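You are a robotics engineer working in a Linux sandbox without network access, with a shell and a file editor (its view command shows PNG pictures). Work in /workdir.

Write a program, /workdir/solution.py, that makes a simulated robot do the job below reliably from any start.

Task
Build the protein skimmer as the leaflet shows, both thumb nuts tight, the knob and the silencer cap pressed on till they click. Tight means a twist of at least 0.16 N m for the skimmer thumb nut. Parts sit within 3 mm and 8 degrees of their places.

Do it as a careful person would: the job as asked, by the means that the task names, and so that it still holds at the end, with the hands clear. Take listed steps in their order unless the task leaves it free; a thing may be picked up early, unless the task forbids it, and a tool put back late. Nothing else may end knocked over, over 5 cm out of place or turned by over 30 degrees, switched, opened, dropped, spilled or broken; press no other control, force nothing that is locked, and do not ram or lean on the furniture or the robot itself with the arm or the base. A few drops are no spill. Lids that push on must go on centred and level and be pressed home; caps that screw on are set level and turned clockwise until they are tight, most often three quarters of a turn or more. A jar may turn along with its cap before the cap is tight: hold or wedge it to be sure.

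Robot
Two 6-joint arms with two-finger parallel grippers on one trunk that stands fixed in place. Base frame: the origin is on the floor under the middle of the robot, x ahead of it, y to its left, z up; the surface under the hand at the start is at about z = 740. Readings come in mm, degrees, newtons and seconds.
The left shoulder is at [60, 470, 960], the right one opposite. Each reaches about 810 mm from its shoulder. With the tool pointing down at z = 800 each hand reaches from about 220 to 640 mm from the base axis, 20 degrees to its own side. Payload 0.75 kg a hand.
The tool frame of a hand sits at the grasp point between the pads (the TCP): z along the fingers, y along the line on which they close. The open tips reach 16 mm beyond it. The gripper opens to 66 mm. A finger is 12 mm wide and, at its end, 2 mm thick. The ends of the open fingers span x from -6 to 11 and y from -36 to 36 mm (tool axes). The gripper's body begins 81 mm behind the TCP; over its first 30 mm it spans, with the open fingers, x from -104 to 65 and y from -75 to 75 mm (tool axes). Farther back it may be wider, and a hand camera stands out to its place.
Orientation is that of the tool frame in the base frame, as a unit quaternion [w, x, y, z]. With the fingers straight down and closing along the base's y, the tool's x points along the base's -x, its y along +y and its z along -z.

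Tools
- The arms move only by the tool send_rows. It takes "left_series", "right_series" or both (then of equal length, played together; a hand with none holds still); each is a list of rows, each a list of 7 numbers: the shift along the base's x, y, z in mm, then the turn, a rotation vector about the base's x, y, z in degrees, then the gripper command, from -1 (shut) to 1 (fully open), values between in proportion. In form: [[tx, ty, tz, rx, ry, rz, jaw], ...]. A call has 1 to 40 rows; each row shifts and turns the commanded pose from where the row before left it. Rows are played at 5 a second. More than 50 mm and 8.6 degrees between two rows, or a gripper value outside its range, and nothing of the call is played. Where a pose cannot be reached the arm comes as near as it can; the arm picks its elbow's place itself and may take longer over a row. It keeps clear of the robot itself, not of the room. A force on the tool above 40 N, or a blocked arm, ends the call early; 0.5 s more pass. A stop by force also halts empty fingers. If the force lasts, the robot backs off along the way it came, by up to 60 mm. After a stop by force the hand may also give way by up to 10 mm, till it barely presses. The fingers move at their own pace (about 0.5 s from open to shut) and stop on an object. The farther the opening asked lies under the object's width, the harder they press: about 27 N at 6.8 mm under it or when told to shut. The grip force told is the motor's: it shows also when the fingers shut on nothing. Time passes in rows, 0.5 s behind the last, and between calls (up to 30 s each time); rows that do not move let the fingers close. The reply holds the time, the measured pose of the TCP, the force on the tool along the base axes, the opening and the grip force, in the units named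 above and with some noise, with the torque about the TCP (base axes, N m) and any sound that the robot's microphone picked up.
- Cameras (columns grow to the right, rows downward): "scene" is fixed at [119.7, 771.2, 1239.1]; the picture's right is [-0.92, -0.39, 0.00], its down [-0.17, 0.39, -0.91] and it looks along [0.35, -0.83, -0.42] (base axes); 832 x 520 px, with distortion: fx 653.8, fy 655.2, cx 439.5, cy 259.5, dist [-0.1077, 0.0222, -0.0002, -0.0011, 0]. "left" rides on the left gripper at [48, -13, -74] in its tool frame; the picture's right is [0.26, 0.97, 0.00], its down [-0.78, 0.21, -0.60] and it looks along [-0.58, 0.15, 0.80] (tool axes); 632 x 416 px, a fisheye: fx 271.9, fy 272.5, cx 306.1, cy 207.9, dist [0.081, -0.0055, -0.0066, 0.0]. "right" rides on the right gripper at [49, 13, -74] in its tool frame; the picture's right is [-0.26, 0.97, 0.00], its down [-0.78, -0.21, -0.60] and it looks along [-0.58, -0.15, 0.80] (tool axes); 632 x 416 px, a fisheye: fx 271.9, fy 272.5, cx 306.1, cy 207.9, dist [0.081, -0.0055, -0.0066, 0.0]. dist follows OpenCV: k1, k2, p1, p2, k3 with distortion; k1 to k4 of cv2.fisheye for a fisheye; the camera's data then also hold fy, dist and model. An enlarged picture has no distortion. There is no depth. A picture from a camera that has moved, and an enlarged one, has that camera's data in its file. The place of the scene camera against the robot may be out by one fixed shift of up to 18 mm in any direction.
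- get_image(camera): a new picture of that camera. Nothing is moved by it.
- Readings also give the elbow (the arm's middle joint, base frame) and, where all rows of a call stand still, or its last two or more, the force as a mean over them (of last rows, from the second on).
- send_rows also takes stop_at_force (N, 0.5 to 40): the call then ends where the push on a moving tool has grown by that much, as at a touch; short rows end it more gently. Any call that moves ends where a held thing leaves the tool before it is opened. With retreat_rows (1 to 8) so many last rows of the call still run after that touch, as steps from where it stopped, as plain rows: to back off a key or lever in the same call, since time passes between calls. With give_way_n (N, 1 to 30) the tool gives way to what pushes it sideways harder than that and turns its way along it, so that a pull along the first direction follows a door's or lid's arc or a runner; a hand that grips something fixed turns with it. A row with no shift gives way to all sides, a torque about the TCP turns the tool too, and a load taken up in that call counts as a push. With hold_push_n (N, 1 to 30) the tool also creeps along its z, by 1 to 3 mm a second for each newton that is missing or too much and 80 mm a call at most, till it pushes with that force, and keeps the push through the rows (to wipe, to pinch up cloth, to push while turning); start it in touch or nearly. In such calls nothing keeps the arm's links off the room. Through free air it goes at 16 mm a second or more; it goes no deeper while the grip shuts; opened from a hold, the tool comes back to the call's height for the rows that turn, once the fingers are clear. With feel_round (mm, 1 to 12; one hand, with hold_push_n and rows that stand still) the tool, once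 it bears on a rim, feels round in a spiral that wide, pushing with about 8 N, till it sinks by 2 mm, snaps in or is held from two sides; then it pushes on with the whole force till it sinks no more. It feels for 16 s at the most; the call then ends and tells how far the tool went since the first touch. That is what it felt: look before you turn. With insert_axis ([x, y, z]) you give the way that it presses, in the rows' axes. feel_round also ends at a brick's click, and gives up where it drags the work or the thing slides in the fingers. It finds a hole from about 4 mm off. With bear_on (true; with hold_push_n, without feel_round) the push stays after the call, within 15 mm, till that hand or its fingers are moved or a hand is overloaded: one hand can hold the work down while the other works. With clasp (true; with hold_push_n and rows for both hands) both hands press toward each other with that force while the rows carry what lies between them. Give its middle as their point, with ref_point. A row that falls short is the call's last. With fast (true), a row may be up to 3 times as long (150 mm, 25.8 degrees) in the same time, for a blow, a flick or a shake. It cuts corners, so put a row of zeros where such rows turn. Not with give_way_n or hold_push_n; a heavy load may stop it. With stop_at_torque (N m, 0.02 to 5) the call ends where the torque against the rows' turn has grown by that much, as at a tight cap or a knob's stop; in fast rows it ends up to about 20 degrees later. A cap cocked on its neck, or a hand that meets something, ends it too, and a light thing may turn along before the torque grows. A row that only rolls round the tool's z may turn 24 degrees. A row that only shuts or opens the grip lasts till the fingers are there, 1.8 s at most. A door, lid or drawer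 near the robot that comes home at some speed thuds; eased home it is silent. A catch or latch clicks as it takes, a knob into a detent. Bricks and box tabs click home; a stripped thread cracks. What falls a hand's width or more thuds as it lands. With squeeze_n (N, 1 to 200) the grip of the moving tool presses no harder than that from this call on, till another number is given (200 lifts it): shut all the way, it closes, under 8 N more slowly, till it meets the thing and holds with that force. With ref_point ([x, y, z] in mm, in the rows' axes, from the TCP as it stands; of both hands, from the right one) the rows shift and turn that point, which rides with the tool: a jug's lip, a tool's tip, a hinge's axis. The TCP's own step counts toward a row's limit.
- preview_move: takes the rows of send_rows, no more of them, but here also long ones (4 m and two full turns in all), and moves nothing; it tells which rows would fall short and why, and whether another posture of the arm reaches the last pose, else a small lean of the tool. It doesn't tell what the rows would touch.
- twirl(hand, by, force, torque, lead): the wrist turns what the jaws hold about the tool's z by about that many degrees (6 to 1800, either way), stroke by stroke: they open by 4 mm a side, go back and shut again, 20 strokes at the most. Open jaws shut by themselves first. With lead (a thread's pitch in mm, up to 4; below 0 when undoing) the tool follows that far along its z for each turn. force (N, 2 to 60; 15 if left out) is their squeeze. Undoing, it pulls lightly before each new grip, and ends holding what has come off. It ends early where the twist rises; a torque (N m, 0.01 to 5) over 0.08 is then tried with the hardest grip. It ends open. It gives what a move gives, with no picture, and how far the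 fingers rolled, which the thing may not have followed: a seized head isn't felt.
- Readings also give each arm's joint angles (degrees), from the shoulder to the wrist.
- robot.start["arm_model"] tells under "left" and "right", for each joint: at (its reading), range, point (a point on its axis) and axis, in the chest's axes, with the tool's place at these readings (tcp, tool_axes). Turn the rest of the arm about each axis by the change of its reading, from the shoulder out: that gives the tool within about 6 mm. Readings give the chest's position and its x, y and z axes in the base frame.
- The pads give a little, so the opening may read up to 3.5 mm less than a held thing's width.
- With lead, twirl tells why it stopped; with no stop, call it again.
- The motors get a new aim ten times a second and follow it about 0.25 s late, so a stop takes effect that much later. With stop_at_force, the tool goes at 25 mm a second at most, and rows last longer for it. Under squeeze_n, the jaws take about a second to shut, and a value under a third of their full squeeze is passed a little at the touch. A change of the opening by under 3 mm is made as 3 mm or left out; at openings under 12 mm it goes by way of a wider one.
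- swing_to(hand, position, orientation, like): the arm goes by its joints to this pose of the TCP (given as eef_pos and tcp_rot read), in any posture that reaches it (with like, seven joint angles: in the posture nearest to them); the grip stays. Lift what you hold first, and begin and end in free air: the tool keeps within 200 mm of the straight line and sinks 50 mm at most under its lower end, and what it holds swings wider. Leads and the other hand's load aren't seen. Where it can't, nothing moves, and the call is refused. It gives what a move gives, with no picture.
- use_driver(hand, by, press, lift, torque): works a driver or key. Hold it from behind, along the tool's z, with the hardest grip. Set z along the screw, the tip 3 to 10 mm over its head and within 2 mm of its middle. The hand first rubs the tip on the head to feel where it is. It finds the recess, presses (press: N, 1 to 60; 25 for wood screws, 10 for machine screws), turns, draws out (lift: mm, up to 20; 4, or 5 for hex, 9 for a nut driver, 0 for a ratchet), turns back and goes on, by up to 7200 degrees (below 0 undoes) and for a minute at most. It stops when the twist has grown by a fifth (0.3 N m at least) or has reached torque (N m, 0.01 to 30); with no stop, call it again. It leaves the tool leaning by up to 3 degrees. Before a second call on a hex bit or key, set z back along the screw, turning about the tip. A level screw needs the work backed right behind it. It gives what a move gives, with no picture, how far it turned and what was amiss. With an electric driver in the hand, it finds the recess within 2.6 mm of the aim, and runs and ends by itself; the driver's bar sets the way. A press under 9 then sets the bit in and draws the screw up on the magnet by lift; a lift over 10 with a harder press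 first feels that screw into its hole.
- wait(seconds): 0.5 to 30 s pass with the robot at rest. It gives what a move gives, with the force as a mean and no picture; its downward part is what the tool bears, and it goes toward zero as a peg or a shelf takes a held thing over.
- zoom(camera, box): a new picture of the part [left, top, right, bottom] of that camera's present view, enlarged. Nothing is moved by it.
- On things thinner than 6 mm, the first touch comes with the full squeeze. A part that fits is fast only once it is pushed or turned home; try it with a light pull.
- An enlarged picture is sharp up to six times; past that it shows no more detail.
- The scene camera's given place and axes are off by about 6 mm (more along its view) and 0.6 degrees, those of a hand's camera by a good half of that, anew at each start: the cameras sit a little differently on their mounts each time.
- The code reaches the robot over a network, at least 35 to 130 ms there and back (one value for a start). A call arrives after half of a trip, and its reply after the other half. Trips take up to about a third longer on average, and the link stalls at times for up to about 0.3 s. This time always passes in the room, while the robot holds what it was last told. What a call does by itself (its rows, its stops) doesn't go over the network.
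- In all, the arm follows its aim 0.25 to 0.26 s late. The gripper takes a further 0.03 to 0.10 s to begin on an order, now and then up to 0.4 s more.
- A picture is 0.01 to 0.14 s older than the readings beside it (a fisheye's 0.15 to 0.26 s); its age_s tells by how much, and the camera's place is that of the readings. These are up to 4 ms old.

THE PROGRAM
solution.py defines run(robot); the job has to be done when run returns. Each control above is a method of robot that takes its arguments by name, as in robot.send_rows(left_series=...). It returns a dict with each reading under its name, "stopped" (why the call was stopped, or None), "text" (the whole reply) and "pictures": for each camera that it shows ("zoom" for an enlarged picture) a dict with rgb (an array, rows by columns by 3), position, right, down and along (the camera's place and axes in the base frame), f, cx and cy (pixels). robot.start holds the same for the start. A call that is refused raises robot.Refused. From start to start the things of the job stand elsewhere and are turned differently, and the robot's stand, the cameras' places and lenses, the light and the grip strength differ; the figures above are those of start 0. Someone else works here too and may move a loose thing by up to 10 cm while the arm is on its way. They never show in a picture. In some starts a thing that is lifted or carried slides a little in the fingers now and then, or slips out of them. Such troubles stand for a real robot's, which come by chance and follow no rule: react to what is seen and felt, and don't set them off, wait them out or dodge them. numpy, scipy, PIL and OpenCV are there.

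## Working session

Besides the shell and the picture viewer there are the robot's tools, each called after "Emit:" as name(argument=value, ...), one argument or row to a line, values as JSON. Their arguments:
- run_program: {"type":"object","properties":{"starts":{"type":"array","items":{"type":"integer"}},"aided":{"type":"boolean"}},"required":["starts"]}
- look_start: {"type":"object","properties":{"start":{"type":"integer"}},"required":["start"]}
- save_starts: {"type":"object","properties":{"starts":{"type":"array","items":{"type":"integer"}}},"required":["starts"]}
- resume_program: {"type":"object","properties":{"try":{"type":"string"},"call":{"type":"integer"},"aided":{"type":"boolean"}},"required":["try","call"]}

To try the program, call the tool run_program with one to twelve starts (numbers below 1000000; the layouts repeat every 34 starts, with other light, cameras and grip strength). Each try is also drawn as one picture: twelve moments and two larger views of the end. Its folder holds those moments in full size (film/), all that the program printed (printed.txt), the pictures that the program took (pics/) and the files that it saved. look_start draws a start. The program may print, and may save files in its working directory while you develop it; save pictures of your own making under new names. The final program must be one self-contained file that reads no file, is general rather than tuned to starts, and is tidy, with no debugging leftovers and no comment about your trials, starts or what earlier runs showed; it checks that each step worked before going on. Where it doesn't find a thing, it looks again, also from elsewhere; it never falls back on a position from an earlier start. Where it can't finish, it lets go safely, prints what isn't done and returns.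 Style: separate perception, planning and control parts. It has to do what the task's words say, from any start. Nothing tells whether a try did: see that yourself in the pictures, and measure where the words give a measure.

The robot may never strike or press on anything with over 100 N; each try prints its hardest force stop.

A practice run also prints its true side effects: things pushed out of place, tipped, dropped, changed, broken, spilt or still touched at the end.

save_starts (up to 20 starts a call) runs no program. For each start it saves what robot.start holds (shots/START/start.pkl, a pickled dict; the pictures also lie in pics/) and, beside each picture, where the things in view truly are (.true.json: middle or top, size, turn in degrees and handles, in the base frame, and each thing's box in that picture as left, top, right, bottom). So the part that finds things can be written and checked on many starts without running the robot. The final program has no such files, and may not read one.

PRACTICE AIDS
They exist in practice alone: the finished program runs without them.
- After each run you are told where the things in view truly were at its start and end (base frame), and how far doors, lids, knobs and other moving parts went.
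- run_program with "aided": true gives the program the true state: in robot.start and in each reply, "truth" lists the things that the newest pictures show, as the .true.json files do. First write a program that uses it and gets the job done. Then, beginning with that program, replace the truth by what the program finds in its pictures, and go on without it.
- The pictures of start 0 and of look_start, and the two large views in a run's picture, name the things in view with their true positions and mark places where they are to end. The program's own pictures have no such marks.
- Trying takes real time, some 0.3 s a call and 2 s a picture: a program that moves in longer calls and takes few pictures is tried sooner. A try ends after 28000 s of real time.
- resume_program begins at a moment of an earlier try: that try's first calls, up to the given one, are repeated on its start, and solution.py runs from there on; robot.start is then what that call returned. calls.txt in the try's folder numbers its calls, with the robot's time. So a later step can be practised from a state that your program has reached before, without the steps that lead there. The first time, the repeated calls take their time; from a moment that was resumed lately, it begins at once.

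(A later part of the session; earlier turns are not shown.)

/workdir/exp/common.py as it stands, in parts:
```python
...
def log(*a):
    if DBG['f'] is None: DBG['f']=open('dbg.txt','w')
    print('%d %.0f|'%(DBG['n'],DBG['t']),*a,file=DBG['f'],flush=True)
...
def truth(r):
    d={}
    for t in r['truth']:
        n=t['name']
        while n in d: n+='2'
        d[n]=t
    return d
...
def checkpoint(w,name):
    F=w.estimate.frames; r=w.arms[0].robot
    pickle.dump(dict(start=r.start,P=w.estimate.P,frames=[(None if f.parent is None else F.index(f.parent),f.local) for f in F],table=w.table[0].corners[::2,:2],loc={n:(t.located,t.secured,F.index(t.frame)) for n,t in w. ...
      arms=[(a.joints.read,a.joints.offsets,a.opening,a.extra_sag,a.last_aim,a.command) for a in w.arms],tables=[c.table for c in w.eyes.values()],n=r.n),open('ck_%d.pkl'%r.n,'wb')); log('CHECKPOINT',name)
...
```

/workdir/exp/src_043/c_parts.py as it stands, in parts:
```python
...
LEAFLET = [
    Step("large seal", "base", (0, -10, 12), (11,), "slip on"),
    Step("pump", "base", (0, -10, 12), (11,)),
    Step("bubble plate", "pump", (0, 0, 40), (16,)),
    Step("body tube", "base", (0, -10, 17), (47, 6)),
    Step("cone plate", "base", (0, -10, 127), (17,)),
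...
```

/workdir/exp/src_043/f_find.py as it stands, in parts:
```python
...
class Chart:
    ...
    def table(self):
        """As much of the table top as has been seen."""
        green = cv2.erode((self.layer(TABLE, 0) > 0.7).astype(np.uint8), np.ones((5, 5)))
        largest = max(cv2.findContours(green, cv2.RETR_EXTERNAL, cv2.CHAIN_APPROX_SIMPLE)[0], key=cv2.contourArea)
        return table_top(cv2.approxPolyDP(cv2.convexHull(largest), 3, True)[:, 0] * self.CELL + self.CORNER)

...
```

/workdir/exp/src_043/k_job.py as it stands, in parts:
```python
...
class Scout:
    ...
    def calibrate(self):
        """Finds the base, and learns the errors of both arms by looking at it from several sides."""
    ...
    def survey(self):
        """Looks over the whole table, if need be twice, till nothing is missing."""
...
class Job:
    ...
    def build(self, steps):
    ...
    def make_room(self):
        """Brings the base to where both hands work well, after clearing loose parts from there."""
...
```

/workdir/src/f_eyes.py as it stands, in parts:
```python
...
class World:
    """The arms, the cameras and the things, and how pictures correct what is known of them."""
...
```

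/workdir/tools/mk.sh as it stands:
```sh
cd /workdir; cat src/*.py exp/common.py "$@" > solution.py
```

Emit:
save_starts(
  starts=[20,21,22,23,24,25,26,27,28,29,30,31],
)

```text
shots/20: start.pkl, pics/000_scene.true.json, pics/000_right.true.json, pics/000_left.true.json
shots/21: start.pkl, pics/000_scene.true.json, pics/000_right.true.json, pics/000_left.true.json
shots/22: start.pkl, pics/000_scene.true.json, pics/000_right.true.json, pics/000_left.true.json
shots/23: start.pkl, pics/000_scene.true.json, pics/000_right.true.json, pics/000_left.true.json
shots/24: start.pkl, pics/000_scene.true.json, pics/000_right.true.json, pics/000_left.true.json
shots/25: start.pkl, pics/000_scene.true.json, pics/000_right.true.json, pics/000_left.true.json
shots/26: start.pkl, pics/000_scene.true.json, pics/000_right.true.json, pics/000_left.true.json
shots/27: start.pkl, pics/000_scene.true.json, pics/000_right.true.json, pics/000_left.true.json
shots/28: start.pkl, pics/000_scene.true.json, pics/000_right.true.json, pics/000_left.true.json
shots/29: start.pkl, pics/000_scene.true.json, pics/000_right.true.json, pics/000_left.true.json
shots/30: start.pkl, pics/000_scene.true.json, pics/000_right.true.json, pics/000_left.true.json
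shots/31: start.pkl, pics/000_scene.true.json, pics/000_right.true.json, pics/000_left.true.json
```

```bash
cd /workdir; cat > exp/part.py <<'E'
def main(r):
    w=World(r); J=Job(w); J.ATTEMPTS=4
    try:
        J.scout.calibrate(); J.scout.survey(); checkpoint(w,'surveyed'); log('TABLE',w.table[0].corners[::2,:2].round().tolist())
        J.make_room()
        n=8 if abs(truth(r.start)['skimmer base']['centre'][1]+44)<3 else 2
        J.build(LEAFLET[:n]); log('ALL DONE')
    except Trouble as t: log('GAVE UP',t)
E
sh tools/mk.sh exp/part.py
```

```text
(no output)
```

Emit:
run_program(
  starts=[24,27],
  aided=true,
)

```text
start 24: the program ran to its end; ended at 1376 s after 887 calls; force stops 0; side effects: none; picture: runs/045_start24/film.png
truly, at the start (base frame, mm): skimmer base middle [463.0, -44.0, 812.0], turned -92.0 degrees; large seal middle [373.0, 222.0, 759.0], turned -83.0 degrees; skimmer pump middle [585.0, -40.0, 768.0], turned -95.0 degrees; bubble plate middle [607.0, 122.0, 746.0], turned -85.0 degrees; body tube middle [389.0, 388.0, 795.0], turned -92.0 degrees; cone plate middle [545.0, 256.0, 765.0], turned 139.0 degrees; outlet pipe middle [674.0, -107.0, 823.0], turned -88.0 degrees; air pipe middle [676.0, -157.0, 820.0], turned -88.0 degrees; air silencer middle [464.0, -410.0, 758.0], turned 67.0 degrees; silencer foam middle [381.0, -193.0, 756.0], turned -54.0 degrees; neck tube middle [605.0, -155.0, 772.0], turned -106.0 degrees; small seal middle [382.0, 143.0, 759.0], turned -83.0 degrees; collection cup middle [549.0, -397.0, 770.0], turned -63.0 degrees; cup lid middle [523.0, -283.0, 753.0], turned -106.0 degrees; skimmer thumb nut middle [364.0, -101.0, 748.0], turned -127.0 degrees; skimmer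 thumb nut middle [371.0, -257.0, 748.0], turned 2.0 degrees
truly, at the end (base frame, mm): skimmer base middle [377.0, -2.0, 812.0], turned -90.0 degrees; large seal middle [367.0, -3.0, 754.0], turned -39.0 degrees; skimmer pump middle [367.0, -3.0, 780.0], turned -133.0 degrees; bubble plate middle [366.0, -3.0, 798.0], turned -77.0 degrees; body tube middle [367.0, -2.0, 812.0], turned -132.0 degrees; cone plate middle [380.0, -2.0, 892.0], turned -90.0 degrees; outlet pipe middle [675.0, -106.0, 823.0], turned -88.0 degrees; air pipe middle [412.0, 44.0, 825.0], turned -68.0 degrees; air silencer middle [464.0, -410.0, 758.0], turned 67.0 degrees; silencer foam middle [381.0, -193.0, 756.0], turned -54.0 degrees; neck tube middle [605.0, -155.0, 772.0], turned -106.0 degrees; small seal middle [382.0, 143.0, 759.0], turned -83.0 degrees; collection cup middle [549.0, -397.0, 770.0], turned -63.0 degrees; cup lid middle [523.0, -283.0, 753.0], turned -106.0 degrees; skimmer thumb nut middle [366.0, 64.0, 884.0], turned -134.0 degrees; skimmer thumb nut middle [367.0, -68.0, 884.0], turned -35.0 degrees

start 27: the program ran to its end; ended at 399 s after 296 calls; force stops 0; side effects: none; picture: runs/045_start27/film.png
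truly, at the start (base frame, mm): skimmer base middle [488.0, -125.0, 812.0], turned -83.0 degrees; large seal middle [397.0, 146.0, 759.0], turned -107.0 degrees; skimmer pump middle [360.0, -208.0, 768.0], turned -65.0 degrees; bubble plate middle [655.0, -221.0, 746.0], turned -68.0 degrees; body tube middle [548.0, 299.0, 795.0], turned -166.0 degrees; cone plate middle [611.0, 127.0, 765.0], turned 34.0 degrees; outlet pipe middle [659.0, -333.0, 823.0], turned -101.0 degrees; air pipe middle [649.0, -382.0, 820.0], turned -101.0 degrees; air silencer middle [374.0, -286.0, 758.0], turned 117.0 degrees; silencer foam middle [504.0, 1.0, 756.0], turned -161.0 degrees; neck tube middle [560.0, -522.0, 772.0], turned -171.0 degrees; small seal middle [375.0, 69.0, 759.0], turned -107.0 degrees; collection cup middle [364.0, -410.0, 770.0], turned 114.0 degrees; cup lid middle [455.0, -284.0, 753.0], turned -87.0 degrees; skimmer thumb nut middle [352.0, -30.0, 748.0], turned 34.0 degrees; skimmer thumb nut middle [530.0, -268.0, 748.0], turned -36.0 degrees
truly, at the end (base frame, mm): skimmer base middle [376.0, -87.0, 812.0], turned -90.0 degrees; large seal middle [366.0, -87.0, 755.0], turned 154.0 degrees; skimmer pump middle [367.0, -87.0, 780.0], turned -30.0 degrees; bubble plate middle [655.0, -221.0, 746.0], turned -68.0 degrees; body tube middle [548.0, 299.0, 795.0], turned -166.0 degrees; cone plate middle [611.0, 127.0, 765.0], turned 34.0 degrees; outlet pipe middle [659.0, -333.0, 823.0], turned -101.0 degrees; air pipe middle [649.0, -382.0, 820.0], turned -101.0 degrees; air silencer middle [374.0, -286.0, 758.0], turned 117.0 degrees; silencer foam middle [504.0, 1.0, 756.0], turned -161.0 degrees; neck tube middle [560.0, -522.0, 772.0],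 turned -171.0 degrees; small seal middle [375.0, 69.0, 759.0], turned -107.0 degrees; collection cup middle [364.0, -410.0, 770.0], turned 114.0 degrees; cup lid middle [455.0, -284.0, 753.0], turned -87.0 degrees; skimmer thumb nut middle [527.0, -451.0, 748.0], turned -10.0 degrees; skimmer thumb nut middle [530.0, -268.0, 748.0], turned -36.0 degrees
the first nut is not where it was; looking again
```

```bash
cd /workdir && ls && wc -l src/*.py && ls runs | tail -30
```

```text
exp
pics
runs
shots
solution.py
src
start0
tools
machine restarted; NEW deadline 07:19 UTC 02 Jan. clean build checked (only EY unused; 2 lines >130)
043 = clean build, unaided 20-31 (src copy exp/src_043)
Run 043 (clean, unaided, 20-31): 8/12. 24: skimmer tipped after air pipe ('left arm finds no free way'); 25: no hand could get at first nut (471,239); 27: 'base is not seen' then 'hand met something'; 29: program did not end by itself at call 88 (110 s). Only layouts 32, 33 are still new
043 s24: base overhung the table's near edge, air pipe push tipped it (table estimate? drift?). s29 ended during survey, maybe OOM (12 at once)
oom_kill=1 -> s29 was OOM: TODO cut memory of Views. s25: nut at (636,-47) by leaflet infeasible. s27: base shoved/turned 35 deg during seal carry, then same grasp retried 10x; ended holding seal (unload found no place). Leaflet is not modelled as obstacle
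   175 src/a_geom.py
   164 src/b_shape.py
   158 src/c_parts.py
   278 src/d_edges.py
   134 src/e_world.py
   196 src/f_eyes.py
   139 src/f_find.py
   182 src/g_arm.py
   371 src/h_plan.py
   435 src/j_work.py
   337 src/k_job.py
  2569 total
038_start102
038_start104
038_start105
038_start106
038_start108
038_start109
038_start113
038_start114
038_start115
038_start116
038_start117
038_start118
039_start102
040_start118
041_start102
042_start118
043_start20
043_start21
043_start22
043_start23
043_start24
043_start25
043_start26
043_start27
043_start28
043_start29
043_start30
043_start31
045_start24
045_start27
```

```bash
cd /workdir && cat tools/final.sh tools/mk.sh exp/full.py exp/part.py exp/common.py tools/dry.py
```

```text
cd /workdir; cat src/*.py | grep -v '#D$' > solution.py
cd /workdir; cat src/*.py exp/common.py "$@" > solution.py
def main(r):
    import builtins
    def say(*a,**k):
        builtins.print(*a,**k)
        if 'file' not in k and str(a[0]).startswith(('Giving','Not done','The skimmer is')): log('GAVE UP' if str(a[0])[0]!='T' else 'ALL DONE',*a)
    globals()['print']=say
    real_run(r)
def main(r):
    w=World(r); J=Job(w); J.ATTEMPTS=4
    try:
        J.scout.calibrate(); J.scout.survey(); checkpoint(w,'surveyed'); log('TABLE',w.table[0].corners[::2,:2].round().tolist())
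        J.make_room()
        n=8 if abs(truth(r.start)['skimmer base']['centre'][1]+44)<3 else 2
        J.build(LEAFLET[:n]); log('ALL DONE')
    except Trouble as t: log('GAVE UP',t)

from types import SimpleNamespace
import pickle, time, os, traceback
np.set_printoptions(precision=2, suppress=True, linewidth=200)
U6=spreads(1,1,1,1)
DBG=dict(n=0,t=0,f=None,keep=True)
def log(*a):
    if DBG['f'] is None: DBG['f']=open('dbg.txt','w')
    print('%d %.0f|'%(DBG['n'],DBG['t']),*a,file=DBG['f'],flush=True)
class Rec:
    def __init__(s, robot):
        s.r=robot; s.start=robot.start; s.Refused=robot.Refused; s.log=[]; s.n=0; s.tag=None
        s.log.append(dict(n=0,call='start',kw={},rep=dict(robot.start),tag=None))
    def __getattr__(s,name):
        if name.startswith('__'): raise AttributeError(name)
        f=getattr(s.r,name)
        def g(**kw):
            s.n+=1
            r=f(**kw); DBG['n']=s.n; DBG['t']=r.get('time',DBG['t']); rep=dict(r)
            rep['pictures']={c:{k:(v if k!='rgb' else cv2.imencode('.jpg',v,[1,95,7,0x111111])[1]) for k,v in p.items()} for c,p in r.get('pictures',{}).items()}
            odd=[l for l in r['text'].split('\n') if not l.startswith(('time','left_','right_','chest','truth','Picture','picture','stops so far')) and 'joints allow' not in l]
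            if odd and name!='zoom': log('   TEXT',name,' / '.join(odd)[:500])
            s.log.append(dict(n=s.n,call=name,kw=kw,rep=rep,tag=s.tag)); return r
        return g
    def save(s): pickle.dump(s.log,open('log.pkl','wb')); pickle.dump(FITS,open('fits.pkl','wb'))
def draw(pic,solids,T,others=(),im=None,text=None,up=1):
    if im is None: im=cv2.resize(np.ascontiguousarray(pic.rgb[...,::-1]),None,fx=up,fy=up,interpolation=cv2.INTER_CUBIC)
    o=Outline(pic,solids,T,list(others),1.0,700)
    for p,c in zip(pic.project(apply(T,o.points)),o.contour):
        cv2.circle(im,tuple(int(v) for v in np.round(((p+.5)*up-.5)*16)),14,(255,0,255) if c else (0,255,255),-1,16,4)
    if text: cv2.putText(im,text,(5,22),0,.7,(0,255,0),2)
    return im
FITS=[]
def watch():
    os.makedirs('fits',exist_ok=True); plain=World.fit
    def fit(w,camera,picture,solids,frame):
        f=plain(w,camera,picture,solids,frame); name=([t.name for t in w.things.values() if t.frame is frame]+['fingers'])[0]
        d=both_parts(camera.frame.T[:3,:3])@twist_between(f.guess,f.T)/U6
        log('   fit',camera.name,name,'q%.2f n%d'%(f.quality,f.count),d.round(1))
        K={id(v):k for k,v in SHAPES.items()}
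        FITS.append(dict(n=DBG['n'],cam=camera.name,name=name,T=f.T,G=f.guess,cov=f.covariance,C=camera.frame.T,q=f.quality,table=picture.table,others=[(K.get(id(s)) or [(b.material,b.corners) for b in s],T) for s,T,_ in f.others if s is not ARM_LINK]))
        picture.im=draw(picture,solids,f.T,[o[:2] for o in f.others],getattr(picture,'im',None)); picture.k=getattr(picture,'k',0)+1
        cv2.putText(picture.im,'%d %s %.2f'%(DBG['n'],name,f.quality),(5,24*picture.k),0,.8,(0,255,0),2)
        cv2.imwrite('fits/%04d.jpg'%DBG['n'],picture.im); return f
    World.fit=fit; follow=Arm.follow
    def fol(a,path,**k):
        before=[a.angles,*path][-2]; follow(a,path,**k); a.robot.log[-1].update(side=a.side,want=path[-1]-a.joints.offsets,d=path[-1]-before,aim=a.last_aim,got=a.joints.read,rows=len(path))
    Arm.follow=fol
real_run=run
def run(robot):
    rec=Rec(robot); watch()
    try: main(rec)
    except BaseException: log(traceback.format_exc()); raise SystemExit(1)
    finally: rec.save()
NAMES={'skimmer base':'base','skimmer pump':'pump','air silencer':'silencer','silencer foam':'foam','skimmer thumb nut':'first nut','skimmer thumb nut2':'second nut'}
def truth(r):
    d={}
    for t in r['truth']:
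        n=t['name']
        while n in d: n+='2'
        d[n]=t
    return d
def cheat(w,start):
    tr={NAMES.get(n,n):t for n,t in truth(start).items()}; T={}
    for n,t in tr.items(): T[n]=pose([*t['centre'][:2],t['foot_top_z'][0]],rot_z(t['yaw']*DEG))
    T['cone plate']=T['cone plate']@pose([0,-13,0]); T['seal board']=T['large seal']@pose([40,0,-17]); T['pipe stand']=T['outlet pipe']@pose([25,0,-8])
    if abs(T['base'][0,3]-405)<3: T['knob']=pose([521,-364,740]); T['silencer cap']=pose([387,-469.5,740])
    w.table=table_top(lattice((215 if 'knob' in T else 253,800),(-560,560)))
    for n in T:
        t=w.things[n]; t.located=True; w.estimate.put(t.frame,None,T[n],spreads(1 if n=='base' else 2,.1,.02,0 if t.round else 1))
def checkpoint(w,name):
    F=w.estimate.frames; r=w.arms[0].robot
    pickle.dump(dict(start=r.start,P=w.estimate.P,frames=[(None if f.parent is None else F.index(f.parent),f.local) for f in F],table=w.table[0].corners[::2,:2],loc={n:(t.located,t.secured,F.index(t.frame)) for n,t in w.things.items()},
      arms=[(a.joints.read,a.joints.offsets,a.opening,a.extra_sag,a.last_aim,a.command) for a in w.arms],tables=[c.table for c in w.eyes.values()],n=r.n),open('ck_%d.pkl'%r.n,'wb')); log('CHECKPOINT',name)
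def restore(r,run,n):
    d=pickle.load(open(f'/workdir/runs/{run}/ck_{n}.pkl','rb')); old(d); now=r.start; r.start=d['start']; w=World(r); F=w.estimate.frames; w.estimate.P=d['P']; w.table=table_top(d['table']) if 'table' in d else table_top(lattice((d['edge'],760),(-680,680))); r.n=DBG['n']=d['n']
    for f,(p,l) in zip(F,d['frames']): f.parent=None if p is None else F[p]; f.local=l
    for n,t in w.things.items(): t.located,t.secured,k=d['loc'][n]; t.frame=F[k]
    for a,v in zip(w.arms,d['arms']):
        a.joints.read,a.joints.offsets,a.opening,a.extra_sag,a.last_aim,a.command=v
        if now: a.take(now)
    for c,t in zip(w.eyes.values(),d['tables']): c.table=t
    return w
def old(d):
    if 'edge' in d:
        del d['frames'][6]; d['frames']=[(p if p is None or p<6 else p-1,l) for p,l in d['frames']]; k=np.r_[0:36,42:len(d['P'])]; d['P']=d['P'][np.ix_(k,k)]; del d['tables'][0]
        d['loc']={n:(v,False,8+i) for i,(n,v) in enumerate(d['loc'].items())}
"""dry run of the whole Job with ideal arms and eyes: dry.py [m|sN] K..  (m = mirrored, sN = shuffled with seed N)"""
from lib import *
import lib, io, contextlib
G=vars(lib)
def surveyed(k):
    for d in sorted(glob.glob('/workdir/runs/*_start*'))[::-1]:
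        if int(d.split('start')[1])%34==k and os.path.exists(d+'/dbg.txt'):
            for l in open(d+'/dbg.txt'):
                if 'CHECKPOINT surveyed' in l and os.path.exists(d+'/ck_%s.pkl'%l.split()[0]): return d.split('/')[-1],int(l.split()[0])
class Fake:
    start=None; n=0
    class Refused(Exception): pass
def follow(a,path,push=0.0,**k):
    for q in path:
        if np.any(np.abs(q)>JOINT_ENDS+1e-6): OUT.append('!END')
    a.push=push
    if len(path): a.joints.read=path[-1]-a.joints.offsets; a.joints.correct()
    if push>=25: a.clicks+=1
    a.torque=np.array([0,0,0.3*(push==3)])
    if 'stop_at_torque' in k: raise Stopped('torque')
def grip(a,o): a.opening=a.width=o
def close_on(h,a,t): a.opening=0; a.width=GRIPS[t.kind].width
def sink(h,a,T,least,most,near=0.7): a.move(T,10,push=least); a.push=0
Hands.sink=sink; Arm.follow=follow; Arm.grip=grip; Hands.close_on=close_on; Arm.anchor=lambda a:None
World.look=lambda w,c,*t,**k:list(t)
def recover(J,*a):
    if sum(o.startswith('TROUBLE') for o in OUT)>2: raise RuntimeError('recover')
Job.recover=recover
OUT=[]
def log(*a):
    a=[str(x) for x in a]
    if a[0]=='pick': OUT.append('%s:%s%s/%s'%(a[1].replace('silencer ','')[:4],a[2][0].upper(),a[3].split()[1],a[3].split()[3]))
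    elif a[0]=='push' and a[3]!='lean 0' and a[3]!='lean -0': OUT.append('(%s)'%a[3][5:])
    elif a[0] in('TROUBLE','place','  in fit:'): OUT.append(' '.join(a[:3]))
G['log']=log; G['checkpoint']=lambda *a:None
screw0=Hands.screw
def screw(h,step): h.world.things[step.part].frame.local=pose(step.seat); screw0(h,step)
Hands.screw=screw
watch0=Hands.watch
def watch(h,*a):
    c=watch0(h,*a)
    if len(c)<2: OUT.append('!V')
    return c
Hands.watch=watch
def world(k,mode):
    r=Fake(); w=restore(r,*surveyed(k)); S=w.things; rng=np.random.default_rng([k,int(mode[1:] or 0)])
    for a in w.arms: a.joints.correct()
    free=[t for t in S.values() if t.frame.parent is None]
    if mode[0]=='m' or mode[0]=='s' and rng.uniform()<.5:
        for t in free: t.frame.local=pose(t.T[:3,3]*[1,-1,1],rot_z(-yaw_of(t.T)+math.pi*(t.kind in('base','cone plate'))))
    if mode[0]=='s':
        for names in(('first nut','second nut','knob','foam','neck tube'),('pump','silencer','silencer cap'),('bubble plate','body tube','collection cup','cup lid')):
            for n,T in zip(names,rng.permutation([S[n].T for n in names])): S[n].frame.local=T
    return w
def go(k,mode):
    OUT.clear(); w=world(k,mode); J=Job(w); t0=time.time(); ok='ok'
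    try:
        with contextlib.redirect_stdout(io.StringIO()):
            J.make_room(); J.build(LEAFLET); J.scout.inspect(); J.park()
    except (RuntimeError,Trouble) as e: ok='FAIL %s'%e
    print(k,mode,ok,'%.0fs'%(time.time()-t0),' '.join(o for o in OUT if os.environ.get('V') or ':' not in o or float(o.split('/')[-1])>8 or sum(p[:4]==o[:4] for p in OUT)>1),flush=True)
if __name__=='__main__':
    mode='p'
    for k in sys.argv[1:]:
        if k.isdigit(): go(int(k),mode)
        else: mode=k
```

```bash
cd /workdir && cat src/k_job.py
```

```text
# ======================================================================
# Control: looking round
# ======================================================================

FINDING_ORDER = ("base", "seal board", "pipe stand", "cone plate", "cup lid", "bubble plate", "collection cup", "pump",
                 "knob", "silencer cap", "first nut", "second nut", "silencer", "foam", "large seal", "small seal",
                 "body tube", "neck tube")
SURVEYS = ([(360, 450), (600, 450), (480, 360), (600, 270), (600, 90), (480, 180), (360, 90), (360, 270)],
           [(330, 360), (480, 520), (680, 380), (480, 270), (640, 180), (480, 40), (330, 0), (330, 180)])
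TOLERANCES = np.array([3, 3, 8])
VANTAGES = ((390, 0, 0), (330, 0.7, -1), (330, -0.6, 1), (360, 0.35, 0.8), (360, -0.3, -0.8))


class Scout:
    """Takes the hands' cameras to where they find things."""

    def __init__(self, world, hands):
        self.world, self.hands, self.estimate = world, hands, world.estimate

    def overlook(self, arm, point, vantage):
        """Brings a camera over a point, if that can be done."""
        distance, around, roll = vantage
        q = overlook(arm, point, distance, around * arm.sign, roll * arm.sign)
        if q is None:
            return False
        if not self.world.held_by(arm):
            arm.opening = Arm.OPEN
        try:
            self.hands.travel(arm, arm.pose_at(q))
        except Trouble:
            return False
        return True

    def cameras_over(self, point, most=3):
        """One after the other, cameras that have just been brought over a point."""
        arms = sorted(self.world.arms, key=lambda arm: norm(point - arm.origin))
        visits = (self.world.eyes[arm] for arm in arms for vantage in VANTAGES if self.overlook(arm, point, vantage))
        return itertools.islice(visits, most)

    def cameras_beside(self, point, radius):
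        """One after the other, the two cameras, each just brought to where it sees a point from the side."""
        for arm in self.world.arms:
            self.hands.go_home(arm)
            yield from self.hands.watch(arm, point, radius)[1:]

    def view(self, camera, point, half):
        return View(camera, self.world.picture(camera, point + lattice((-half, half), (-half, half), [0])))

    def calibrate(self):
        """Finds the base, and learns the errors of both arms by looking at it from several sides."""
        base, middle = self.world.things["base"], np.array([480, 0, TABLE_Z])
        for arm in self.world.arms:
            arm.anchor()
        for arm in self.world.arms:
            self.hands.go_home(arm)
            self.find_fingers(arm)
        if not any(self.find_base(camera, self.view(camera, middle, 200)) for camera in self.cameras_over(middle, 8)):
            raise Trouble("the base is not found")
        for arm in self.world.arms:
            sightings = (vantage for vantage in VANTAGES if self.overlook(arm, base.T[:3, 3] + 50 * EZ, vantage)
                         and self.world.look(self.world.eyes[arm], base, least=0.4))
            if len(list(itertools.islice(sightings, 4))) < 2:
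                raise Trouble(f"the {arm.side} camera does not make out the base")
            self.hands.go_home(arm)
            log('offsets', arm.joints.offsets / DEG)  #D

    def find_fingers(self, arm):
        """Learns how a camera sits on its hand; the wrist rolls till the fingers show against a plain ground."""
        fits = []
        for roll in (0, 0.5, -0.5, -1):
            if not fits or self.hands.go(arm, home_posture(arm) + [0, 0, 0, 0, 0, roll * arm.sign]):
                fits.append(self.world.fit_fingers(arm))
            if fits[-1].quality > 0.91:
                break
        self.world.accept(self.world.eyes[arm], max(fits, key=lambda fit: fit.quality), arm.tool)

    def find_base(self, camera, view):
        """Locates the base with a camera whose errors are not known yet."""
        base, fits = self.world.things["base"], []
        for _, T in Chart(self.world, [view]).guesses(base):
            self.estimate.put(base.frame, None, T, base.standing_spread(15))
            fits.append((self.world.fit(camera, view.picture, base.solids, base.frame), T))
        fit, T = max(fits, key=lambda entry: entry[0].quality, default=(None, None))
        if fit and fit.quality > 0.42:
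            self.estimate.put(base.frame, None, T, base.standing_spread(60))
            self.world.accept(camera, fit, base.frame)
            base.located = True
        return base.located

    def missing(self):
        return [thing.name for thing in self.world.things.values() if not thing.located]

    def find_missing(self, views):
        """Locates what some views show of the missing things; gives whether none is missing now."""
        for name in FINDING_ORDER:
            if not self.world.things[name].located:
                Chart(self.world, views).find(self.world.things[name])
        return not self.missing()

    def survey(self):
        """Looks over the whole table, if need be twice, till nothing is missing."""
        views = []
        for points, vantage in zip(SURVEYS, VANTAGES[::3]):
            for arm in self.world.arms:
                for point in np.array([(x, y * arm.sign, TABLE_Z) for x, y in points]):
                    if self.overlook(arm, point, vantage):
                        views.append(self.view(self.world.eyes[arm], point, 165))
            self.world.table = Chart(self.world, views).table()
            if self.find_missing(views):
                return
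        raise Trouble(f"not found: {', '.join(self.missing())}")

    def sees(self, thing):
        """Whether a thing shows about where it is thought to be."""
        self.world.jostle(thing, 20)
        return any(self.world.look(camera, thing, least=0.36 if thing.glassy else 0.45)
                   for camera in self.cameras_over(thing.T[:3, 3], 2))

    def check_skimmer(self, doubted):
        """Locates the base anew with all that is on it, but not by a part that is in doubt; it may have been moved."""
        base = self.world.things["base"]
        mark = self.world.marks(doubted, base)[0]
        self.estimate.loosen(base.frame, spreads(35, 0, 0, 10))
        around = base.T[:3, 3] + lattice((-170, 170), (-170, 170), [40])
        if not any(self.world.look(camera, mark, around=around, least=0.4) for camera in self.cameras_over(mark.T[:3, 3], 5)):
            self.search(base)
        self.world.jostle(base, 5)

    def inspect(self):
        """Measures what shows of the built skimmer anew from two sides; gives the steps whose parts are out of place."""
        base, parts = self.world.things["base"], [self.world.things[step.part] for step in LEAFLET]
        shown = [part for step, part in zip(LEAFLET, parts) if step.finish != "slip on"]
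        for part in shown:
            self.estimate.loosen(part.frame, spreads(0.5, 0.5, min(2, 60 / part.height), 0))
        for camera in self.cameras_beside(base.T[:3, 3] + 170 * EZ, 60):
            self.world.look(camera, base, *shown[:3], least=0.4)
            self.world.look(camera, *shown[3:], around=base.T[:3, 3] + lattice((-70, 70), (-70, 70), (125, 265)), least=0.4)
        log('INSPECT', *['%s %.1f/%.1f/%.0f' % (s.part, *misfit(p, self.world.things[s.host].T @ pose(s.seat))) for s, p in zip(LEAFLET, parts)])  #D
        return [step for step, part in zip(LEAFLET, parts)
                if np.any(misfit(part, self.world.things[step.host].T @ pose(step.seat)) > TOLERANCES)]

    def finds_at_seat(self, step):
        """Looks for a part all along the way into its seat; a seal may also hang askew on the rim."""
        part, host = self.world.things[step.part], self.world.things[step.host]
        reach, views = part.radius + 25, []
        around = apply(host.T, step.seat + lattice((-reach, reach), (-reach, reach), (-15, step.gates[0] + part.height)))
        for camera in self.cameras_beside(apply(host.T, step.seat + step.gates[0] * EZ), part.radius):
            self.world.look(camera, *self.world.marks(part, host))
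            views.append(View(camera, self.world.picture(camera, around)))
        seat, chart = host.T @ pose(step.seat), Chart(self.world, views)
        guesses = [raised(seat, up) for up in np.linspace(0, step.gates[0], int(step.gates[0] / 9) + 2)]
        if step.finish == "slip on":
            guesses += [seat @ pose((step.gates[0] - 4) * EZ, rot_z(spin) @ rot_y(tilt * DEG))
                        for tilt, spins in ((22, SPINS[::12]), (46, SPINS[::6])) for spin in spins]
        spread = spreads(2, 3, min(60 / part.height, 8), 0)
        quality, T = max((chart.test(part.solids, T, spread) for T in guesses), key=lambda tested: tested[0])
        log('  at seat', part.name, '%.2f' % quality, np.array(misfit(SimpleNamespace(T=T, round=True), seat)))  #D
        if quality > (0.38 if part.glassy else 0.48):
            self.estimate.put(part.frame, host.frame, inv(host.T) @ T, spread / 2)
            part.located = True
            return True
        return False

    def search(self, thing):
        """Looks for a thing round where it last was, and then everywhere."""
        self.world.lose(thing)
        point, views = thing.T[:3, 3], []
        for camera in self.cameras_over(point):
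            views.append(self.view(camera, point, 165))
            if self.find_missing(views):
                return
        self.survey()


# ======================================================================
# The job
# ======================================================================

class Job:
    ATTEMPTS = 12

    def __init__(self, world):
        self.world, self.things = world, world.things
        self.planner = Planner(world)
        self.hands = Hands(world, self.planner)
        self.scout = Scout(world, self.hands)
        self.left = list(LEAFLET)

    def run(self):
        self.scout.calibrate()
        self.scout.survey()
        checkpoint(self.world, 'surveyed')  #D
        self.make_room()
        self.build(LEAFLET)
        self.left = self.scout.inspect()

    def build(self, steps):
        self.planner.reserved = [(self.things["base"], self.things["base"].T)]
        for step in steps:
            checkpoint(self.world, '%d %s' % (LEAFLET.index(step), step.part))  #D
            if step.part == "first nut":
                self.pair_nuts()
            self.insist(self.things[step.part], lambda: self.advance(step), step)
            self.left.remove(step)
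        checkpoint(self.world, 'end')  #D

    def insist(self, thing, advance, step=None):
        """Repeats the next thing to do for a part till it is done, and sets right what goes wrong on the way."""
        upset = False
        for _ in range(self.ATTEMPTS):
            try:
                if upset:
                    self.recover(thing, step)
                    upset = False
                if advance():
                    return
            except Trouble as trouble:
                print(f"{trouble}; looking again")
                log('TROUBLE', trouble)  #D
                upset = True
        raise Trouble(f"the {thing.name} could not be put in its place")

    def recover(self, thing, step):
        """Gets the hands clear, and finds out where the skimmer and a part are now."""
        arm = self.world.holder(thing)
        if arm and not grips(arm, thing):
            self.world.lose(thing)
            arm = None
        for each in self.world.arms:
            self.hands.back_off(each)
        if arm:
            self.world.slipped(arm, thing, 4)
        if thing is not self.things["base"]:
            self.scout.check_skimmer(thing)
        if not arm:
            at_seat = step and norm((thing.T[:3, 3] - apply(self.things[step.host].T, step.seat))[:2]) < 50
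            if not (self.scout.finds_at_seat(step) if at_seat else thing.located and self.scout.sees(thing)):
                self.scout.search(thing)

    def take(self, thing, carry):
        if carry.arm is None:
            hindrance = self.planner.hindrance(thing)
            if hindrance:
                self.set_aside(hindrance, away_from=thing)
            raise Trouble(f"no hand could get at the {thing.name}")
        self.hands.pick(thing, carry)

    def shift(self, thing, plan):
        """Carries a part to another place on the table."""
        if not self.world.holder(thing):
            self.take(thing, plan())
        self.hands.set_down(thing)
        return True

    def set_aside(self, thing, away_from=None):
        self.insist(thing, lambda: self.shift(thing, lambda: self.planner.aside(thing, away_from)))

    def make_room(self):
        """Brings the base to where both hands work well, after clearing loose parts from there."""
        base, place = self.things["base"], self.planner.work_place()
        if place is None:
            raise Trouble("there is no place for the base within reach")
        log('place', place[:2, 3], '%.0f' % (yaw_of(place) / DEG), 'from', base.T[:2, 3], '%.0f' % (yaw_of(base.T) / DEG))  #D
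        self.planner.reserved = [(base, place)]
        for thing in self.planner.in_the_way(place):
            self.set_aside(thing)
        if norm(twist_between(base.T, place) / spreads(8, 8, 5, 5)) > 1:
            self.insist(base, lambda: self.shift(base, lambda: self.planner.carry(base, base.T, place)))

    def pair_nuts(self):
        """Gives each stud the nut that lies on its side."""
        first, second = self.things["first nut"], self.things["second nut"]
        a, b = apply(self.things["base"].T, [step.seat for step in LEAFLET if step.finish == "screw"])
        if (a - b)[1] * (first.T - second.T)[1, 3] < 0:
            first.name, second.name = second.name, first.name
            self.things.update({nut.name: nut for nut in (first, second)})

    def advance(self, step):
        """Does what a part needs next; gives True once it is seen to sit fast in its place."""
        part, host = self.things[step.part], self.things[step.host]
        level, height, tilt = misfit(part, host.T @ pose(step.seat))
        centred = level < 2.2 and tilt < 7
        if part.frame.parent is not host.frame:
            self.bring(step)
        elif not (centred or lodged(part, host.T @ pose(step.seat), step)):
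            caught = step.finish == "slip on" and level < 6 and height < step.gates[0] - 0.5
            (self.hands.straighten if caught else self.bring)(step)
        elif step.finish == "screw":
            if part.secured:
                return True
            self.hands.screw(step)
        elif not part.secured or height > np.clip(0.8 + 0.25 * part.pushes, 1.4, 2.7) or tilt > 6:
            self.hands.push(step)
        else:
            return True
        return False

    def bring(self, step):
        """Takes a part from where it is to its seat, passing it on over the table where one grasp will not do."""
        part = self.things[step.part]
        while not self.world.holder(part):
            low = step.gates[0] - 2 if step.finish == "slip on" else 0
            goal = raised(self.things[step.host].T @ pose(step.seat), low)
            leans = [0] if step.finish == "screw" else LEANS
            carry, arrives = self.planner.route(part, goal, step.gates[0] + HOVER - low, leans)
            self.take(part, carry)
            if not arrives:
                self.set_aside(part)
        self.hands.fit(step)

    def put_away(self, arm):
        """Stands whatever a hand still holds on the table."""
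        for thing in self.world.held_by(arm):
            thing.goal = self.planner.unload(thing)
            if thing.goal is None:
                raise Trouble(f"there is no free place for the {thing.name}")
            self.hands.set_down(thing, by_feel=True)

    def park(self):
        """Leaves both hands empty and clear of the work, as far as that can be done."""
        for action, arm in itertools.product((self.hands.back_off, self.put_away, self.hands.go_home), self.world.arms):
            try:
                action(arm)
            except (Trouble, arm.robot.Refused) as trouble:
                print(trouble)


def run(robot):
    job = Job(World(robot))
    try:
        job.run()
    except (Trouble, robot.Refused) as trouble:
        print(f"Giving up: {trouble}")
    job.park()
    print(f"Not done: {', '.join(step.part for step in job.left)}" if job.left else "The skimmer is built.")
```

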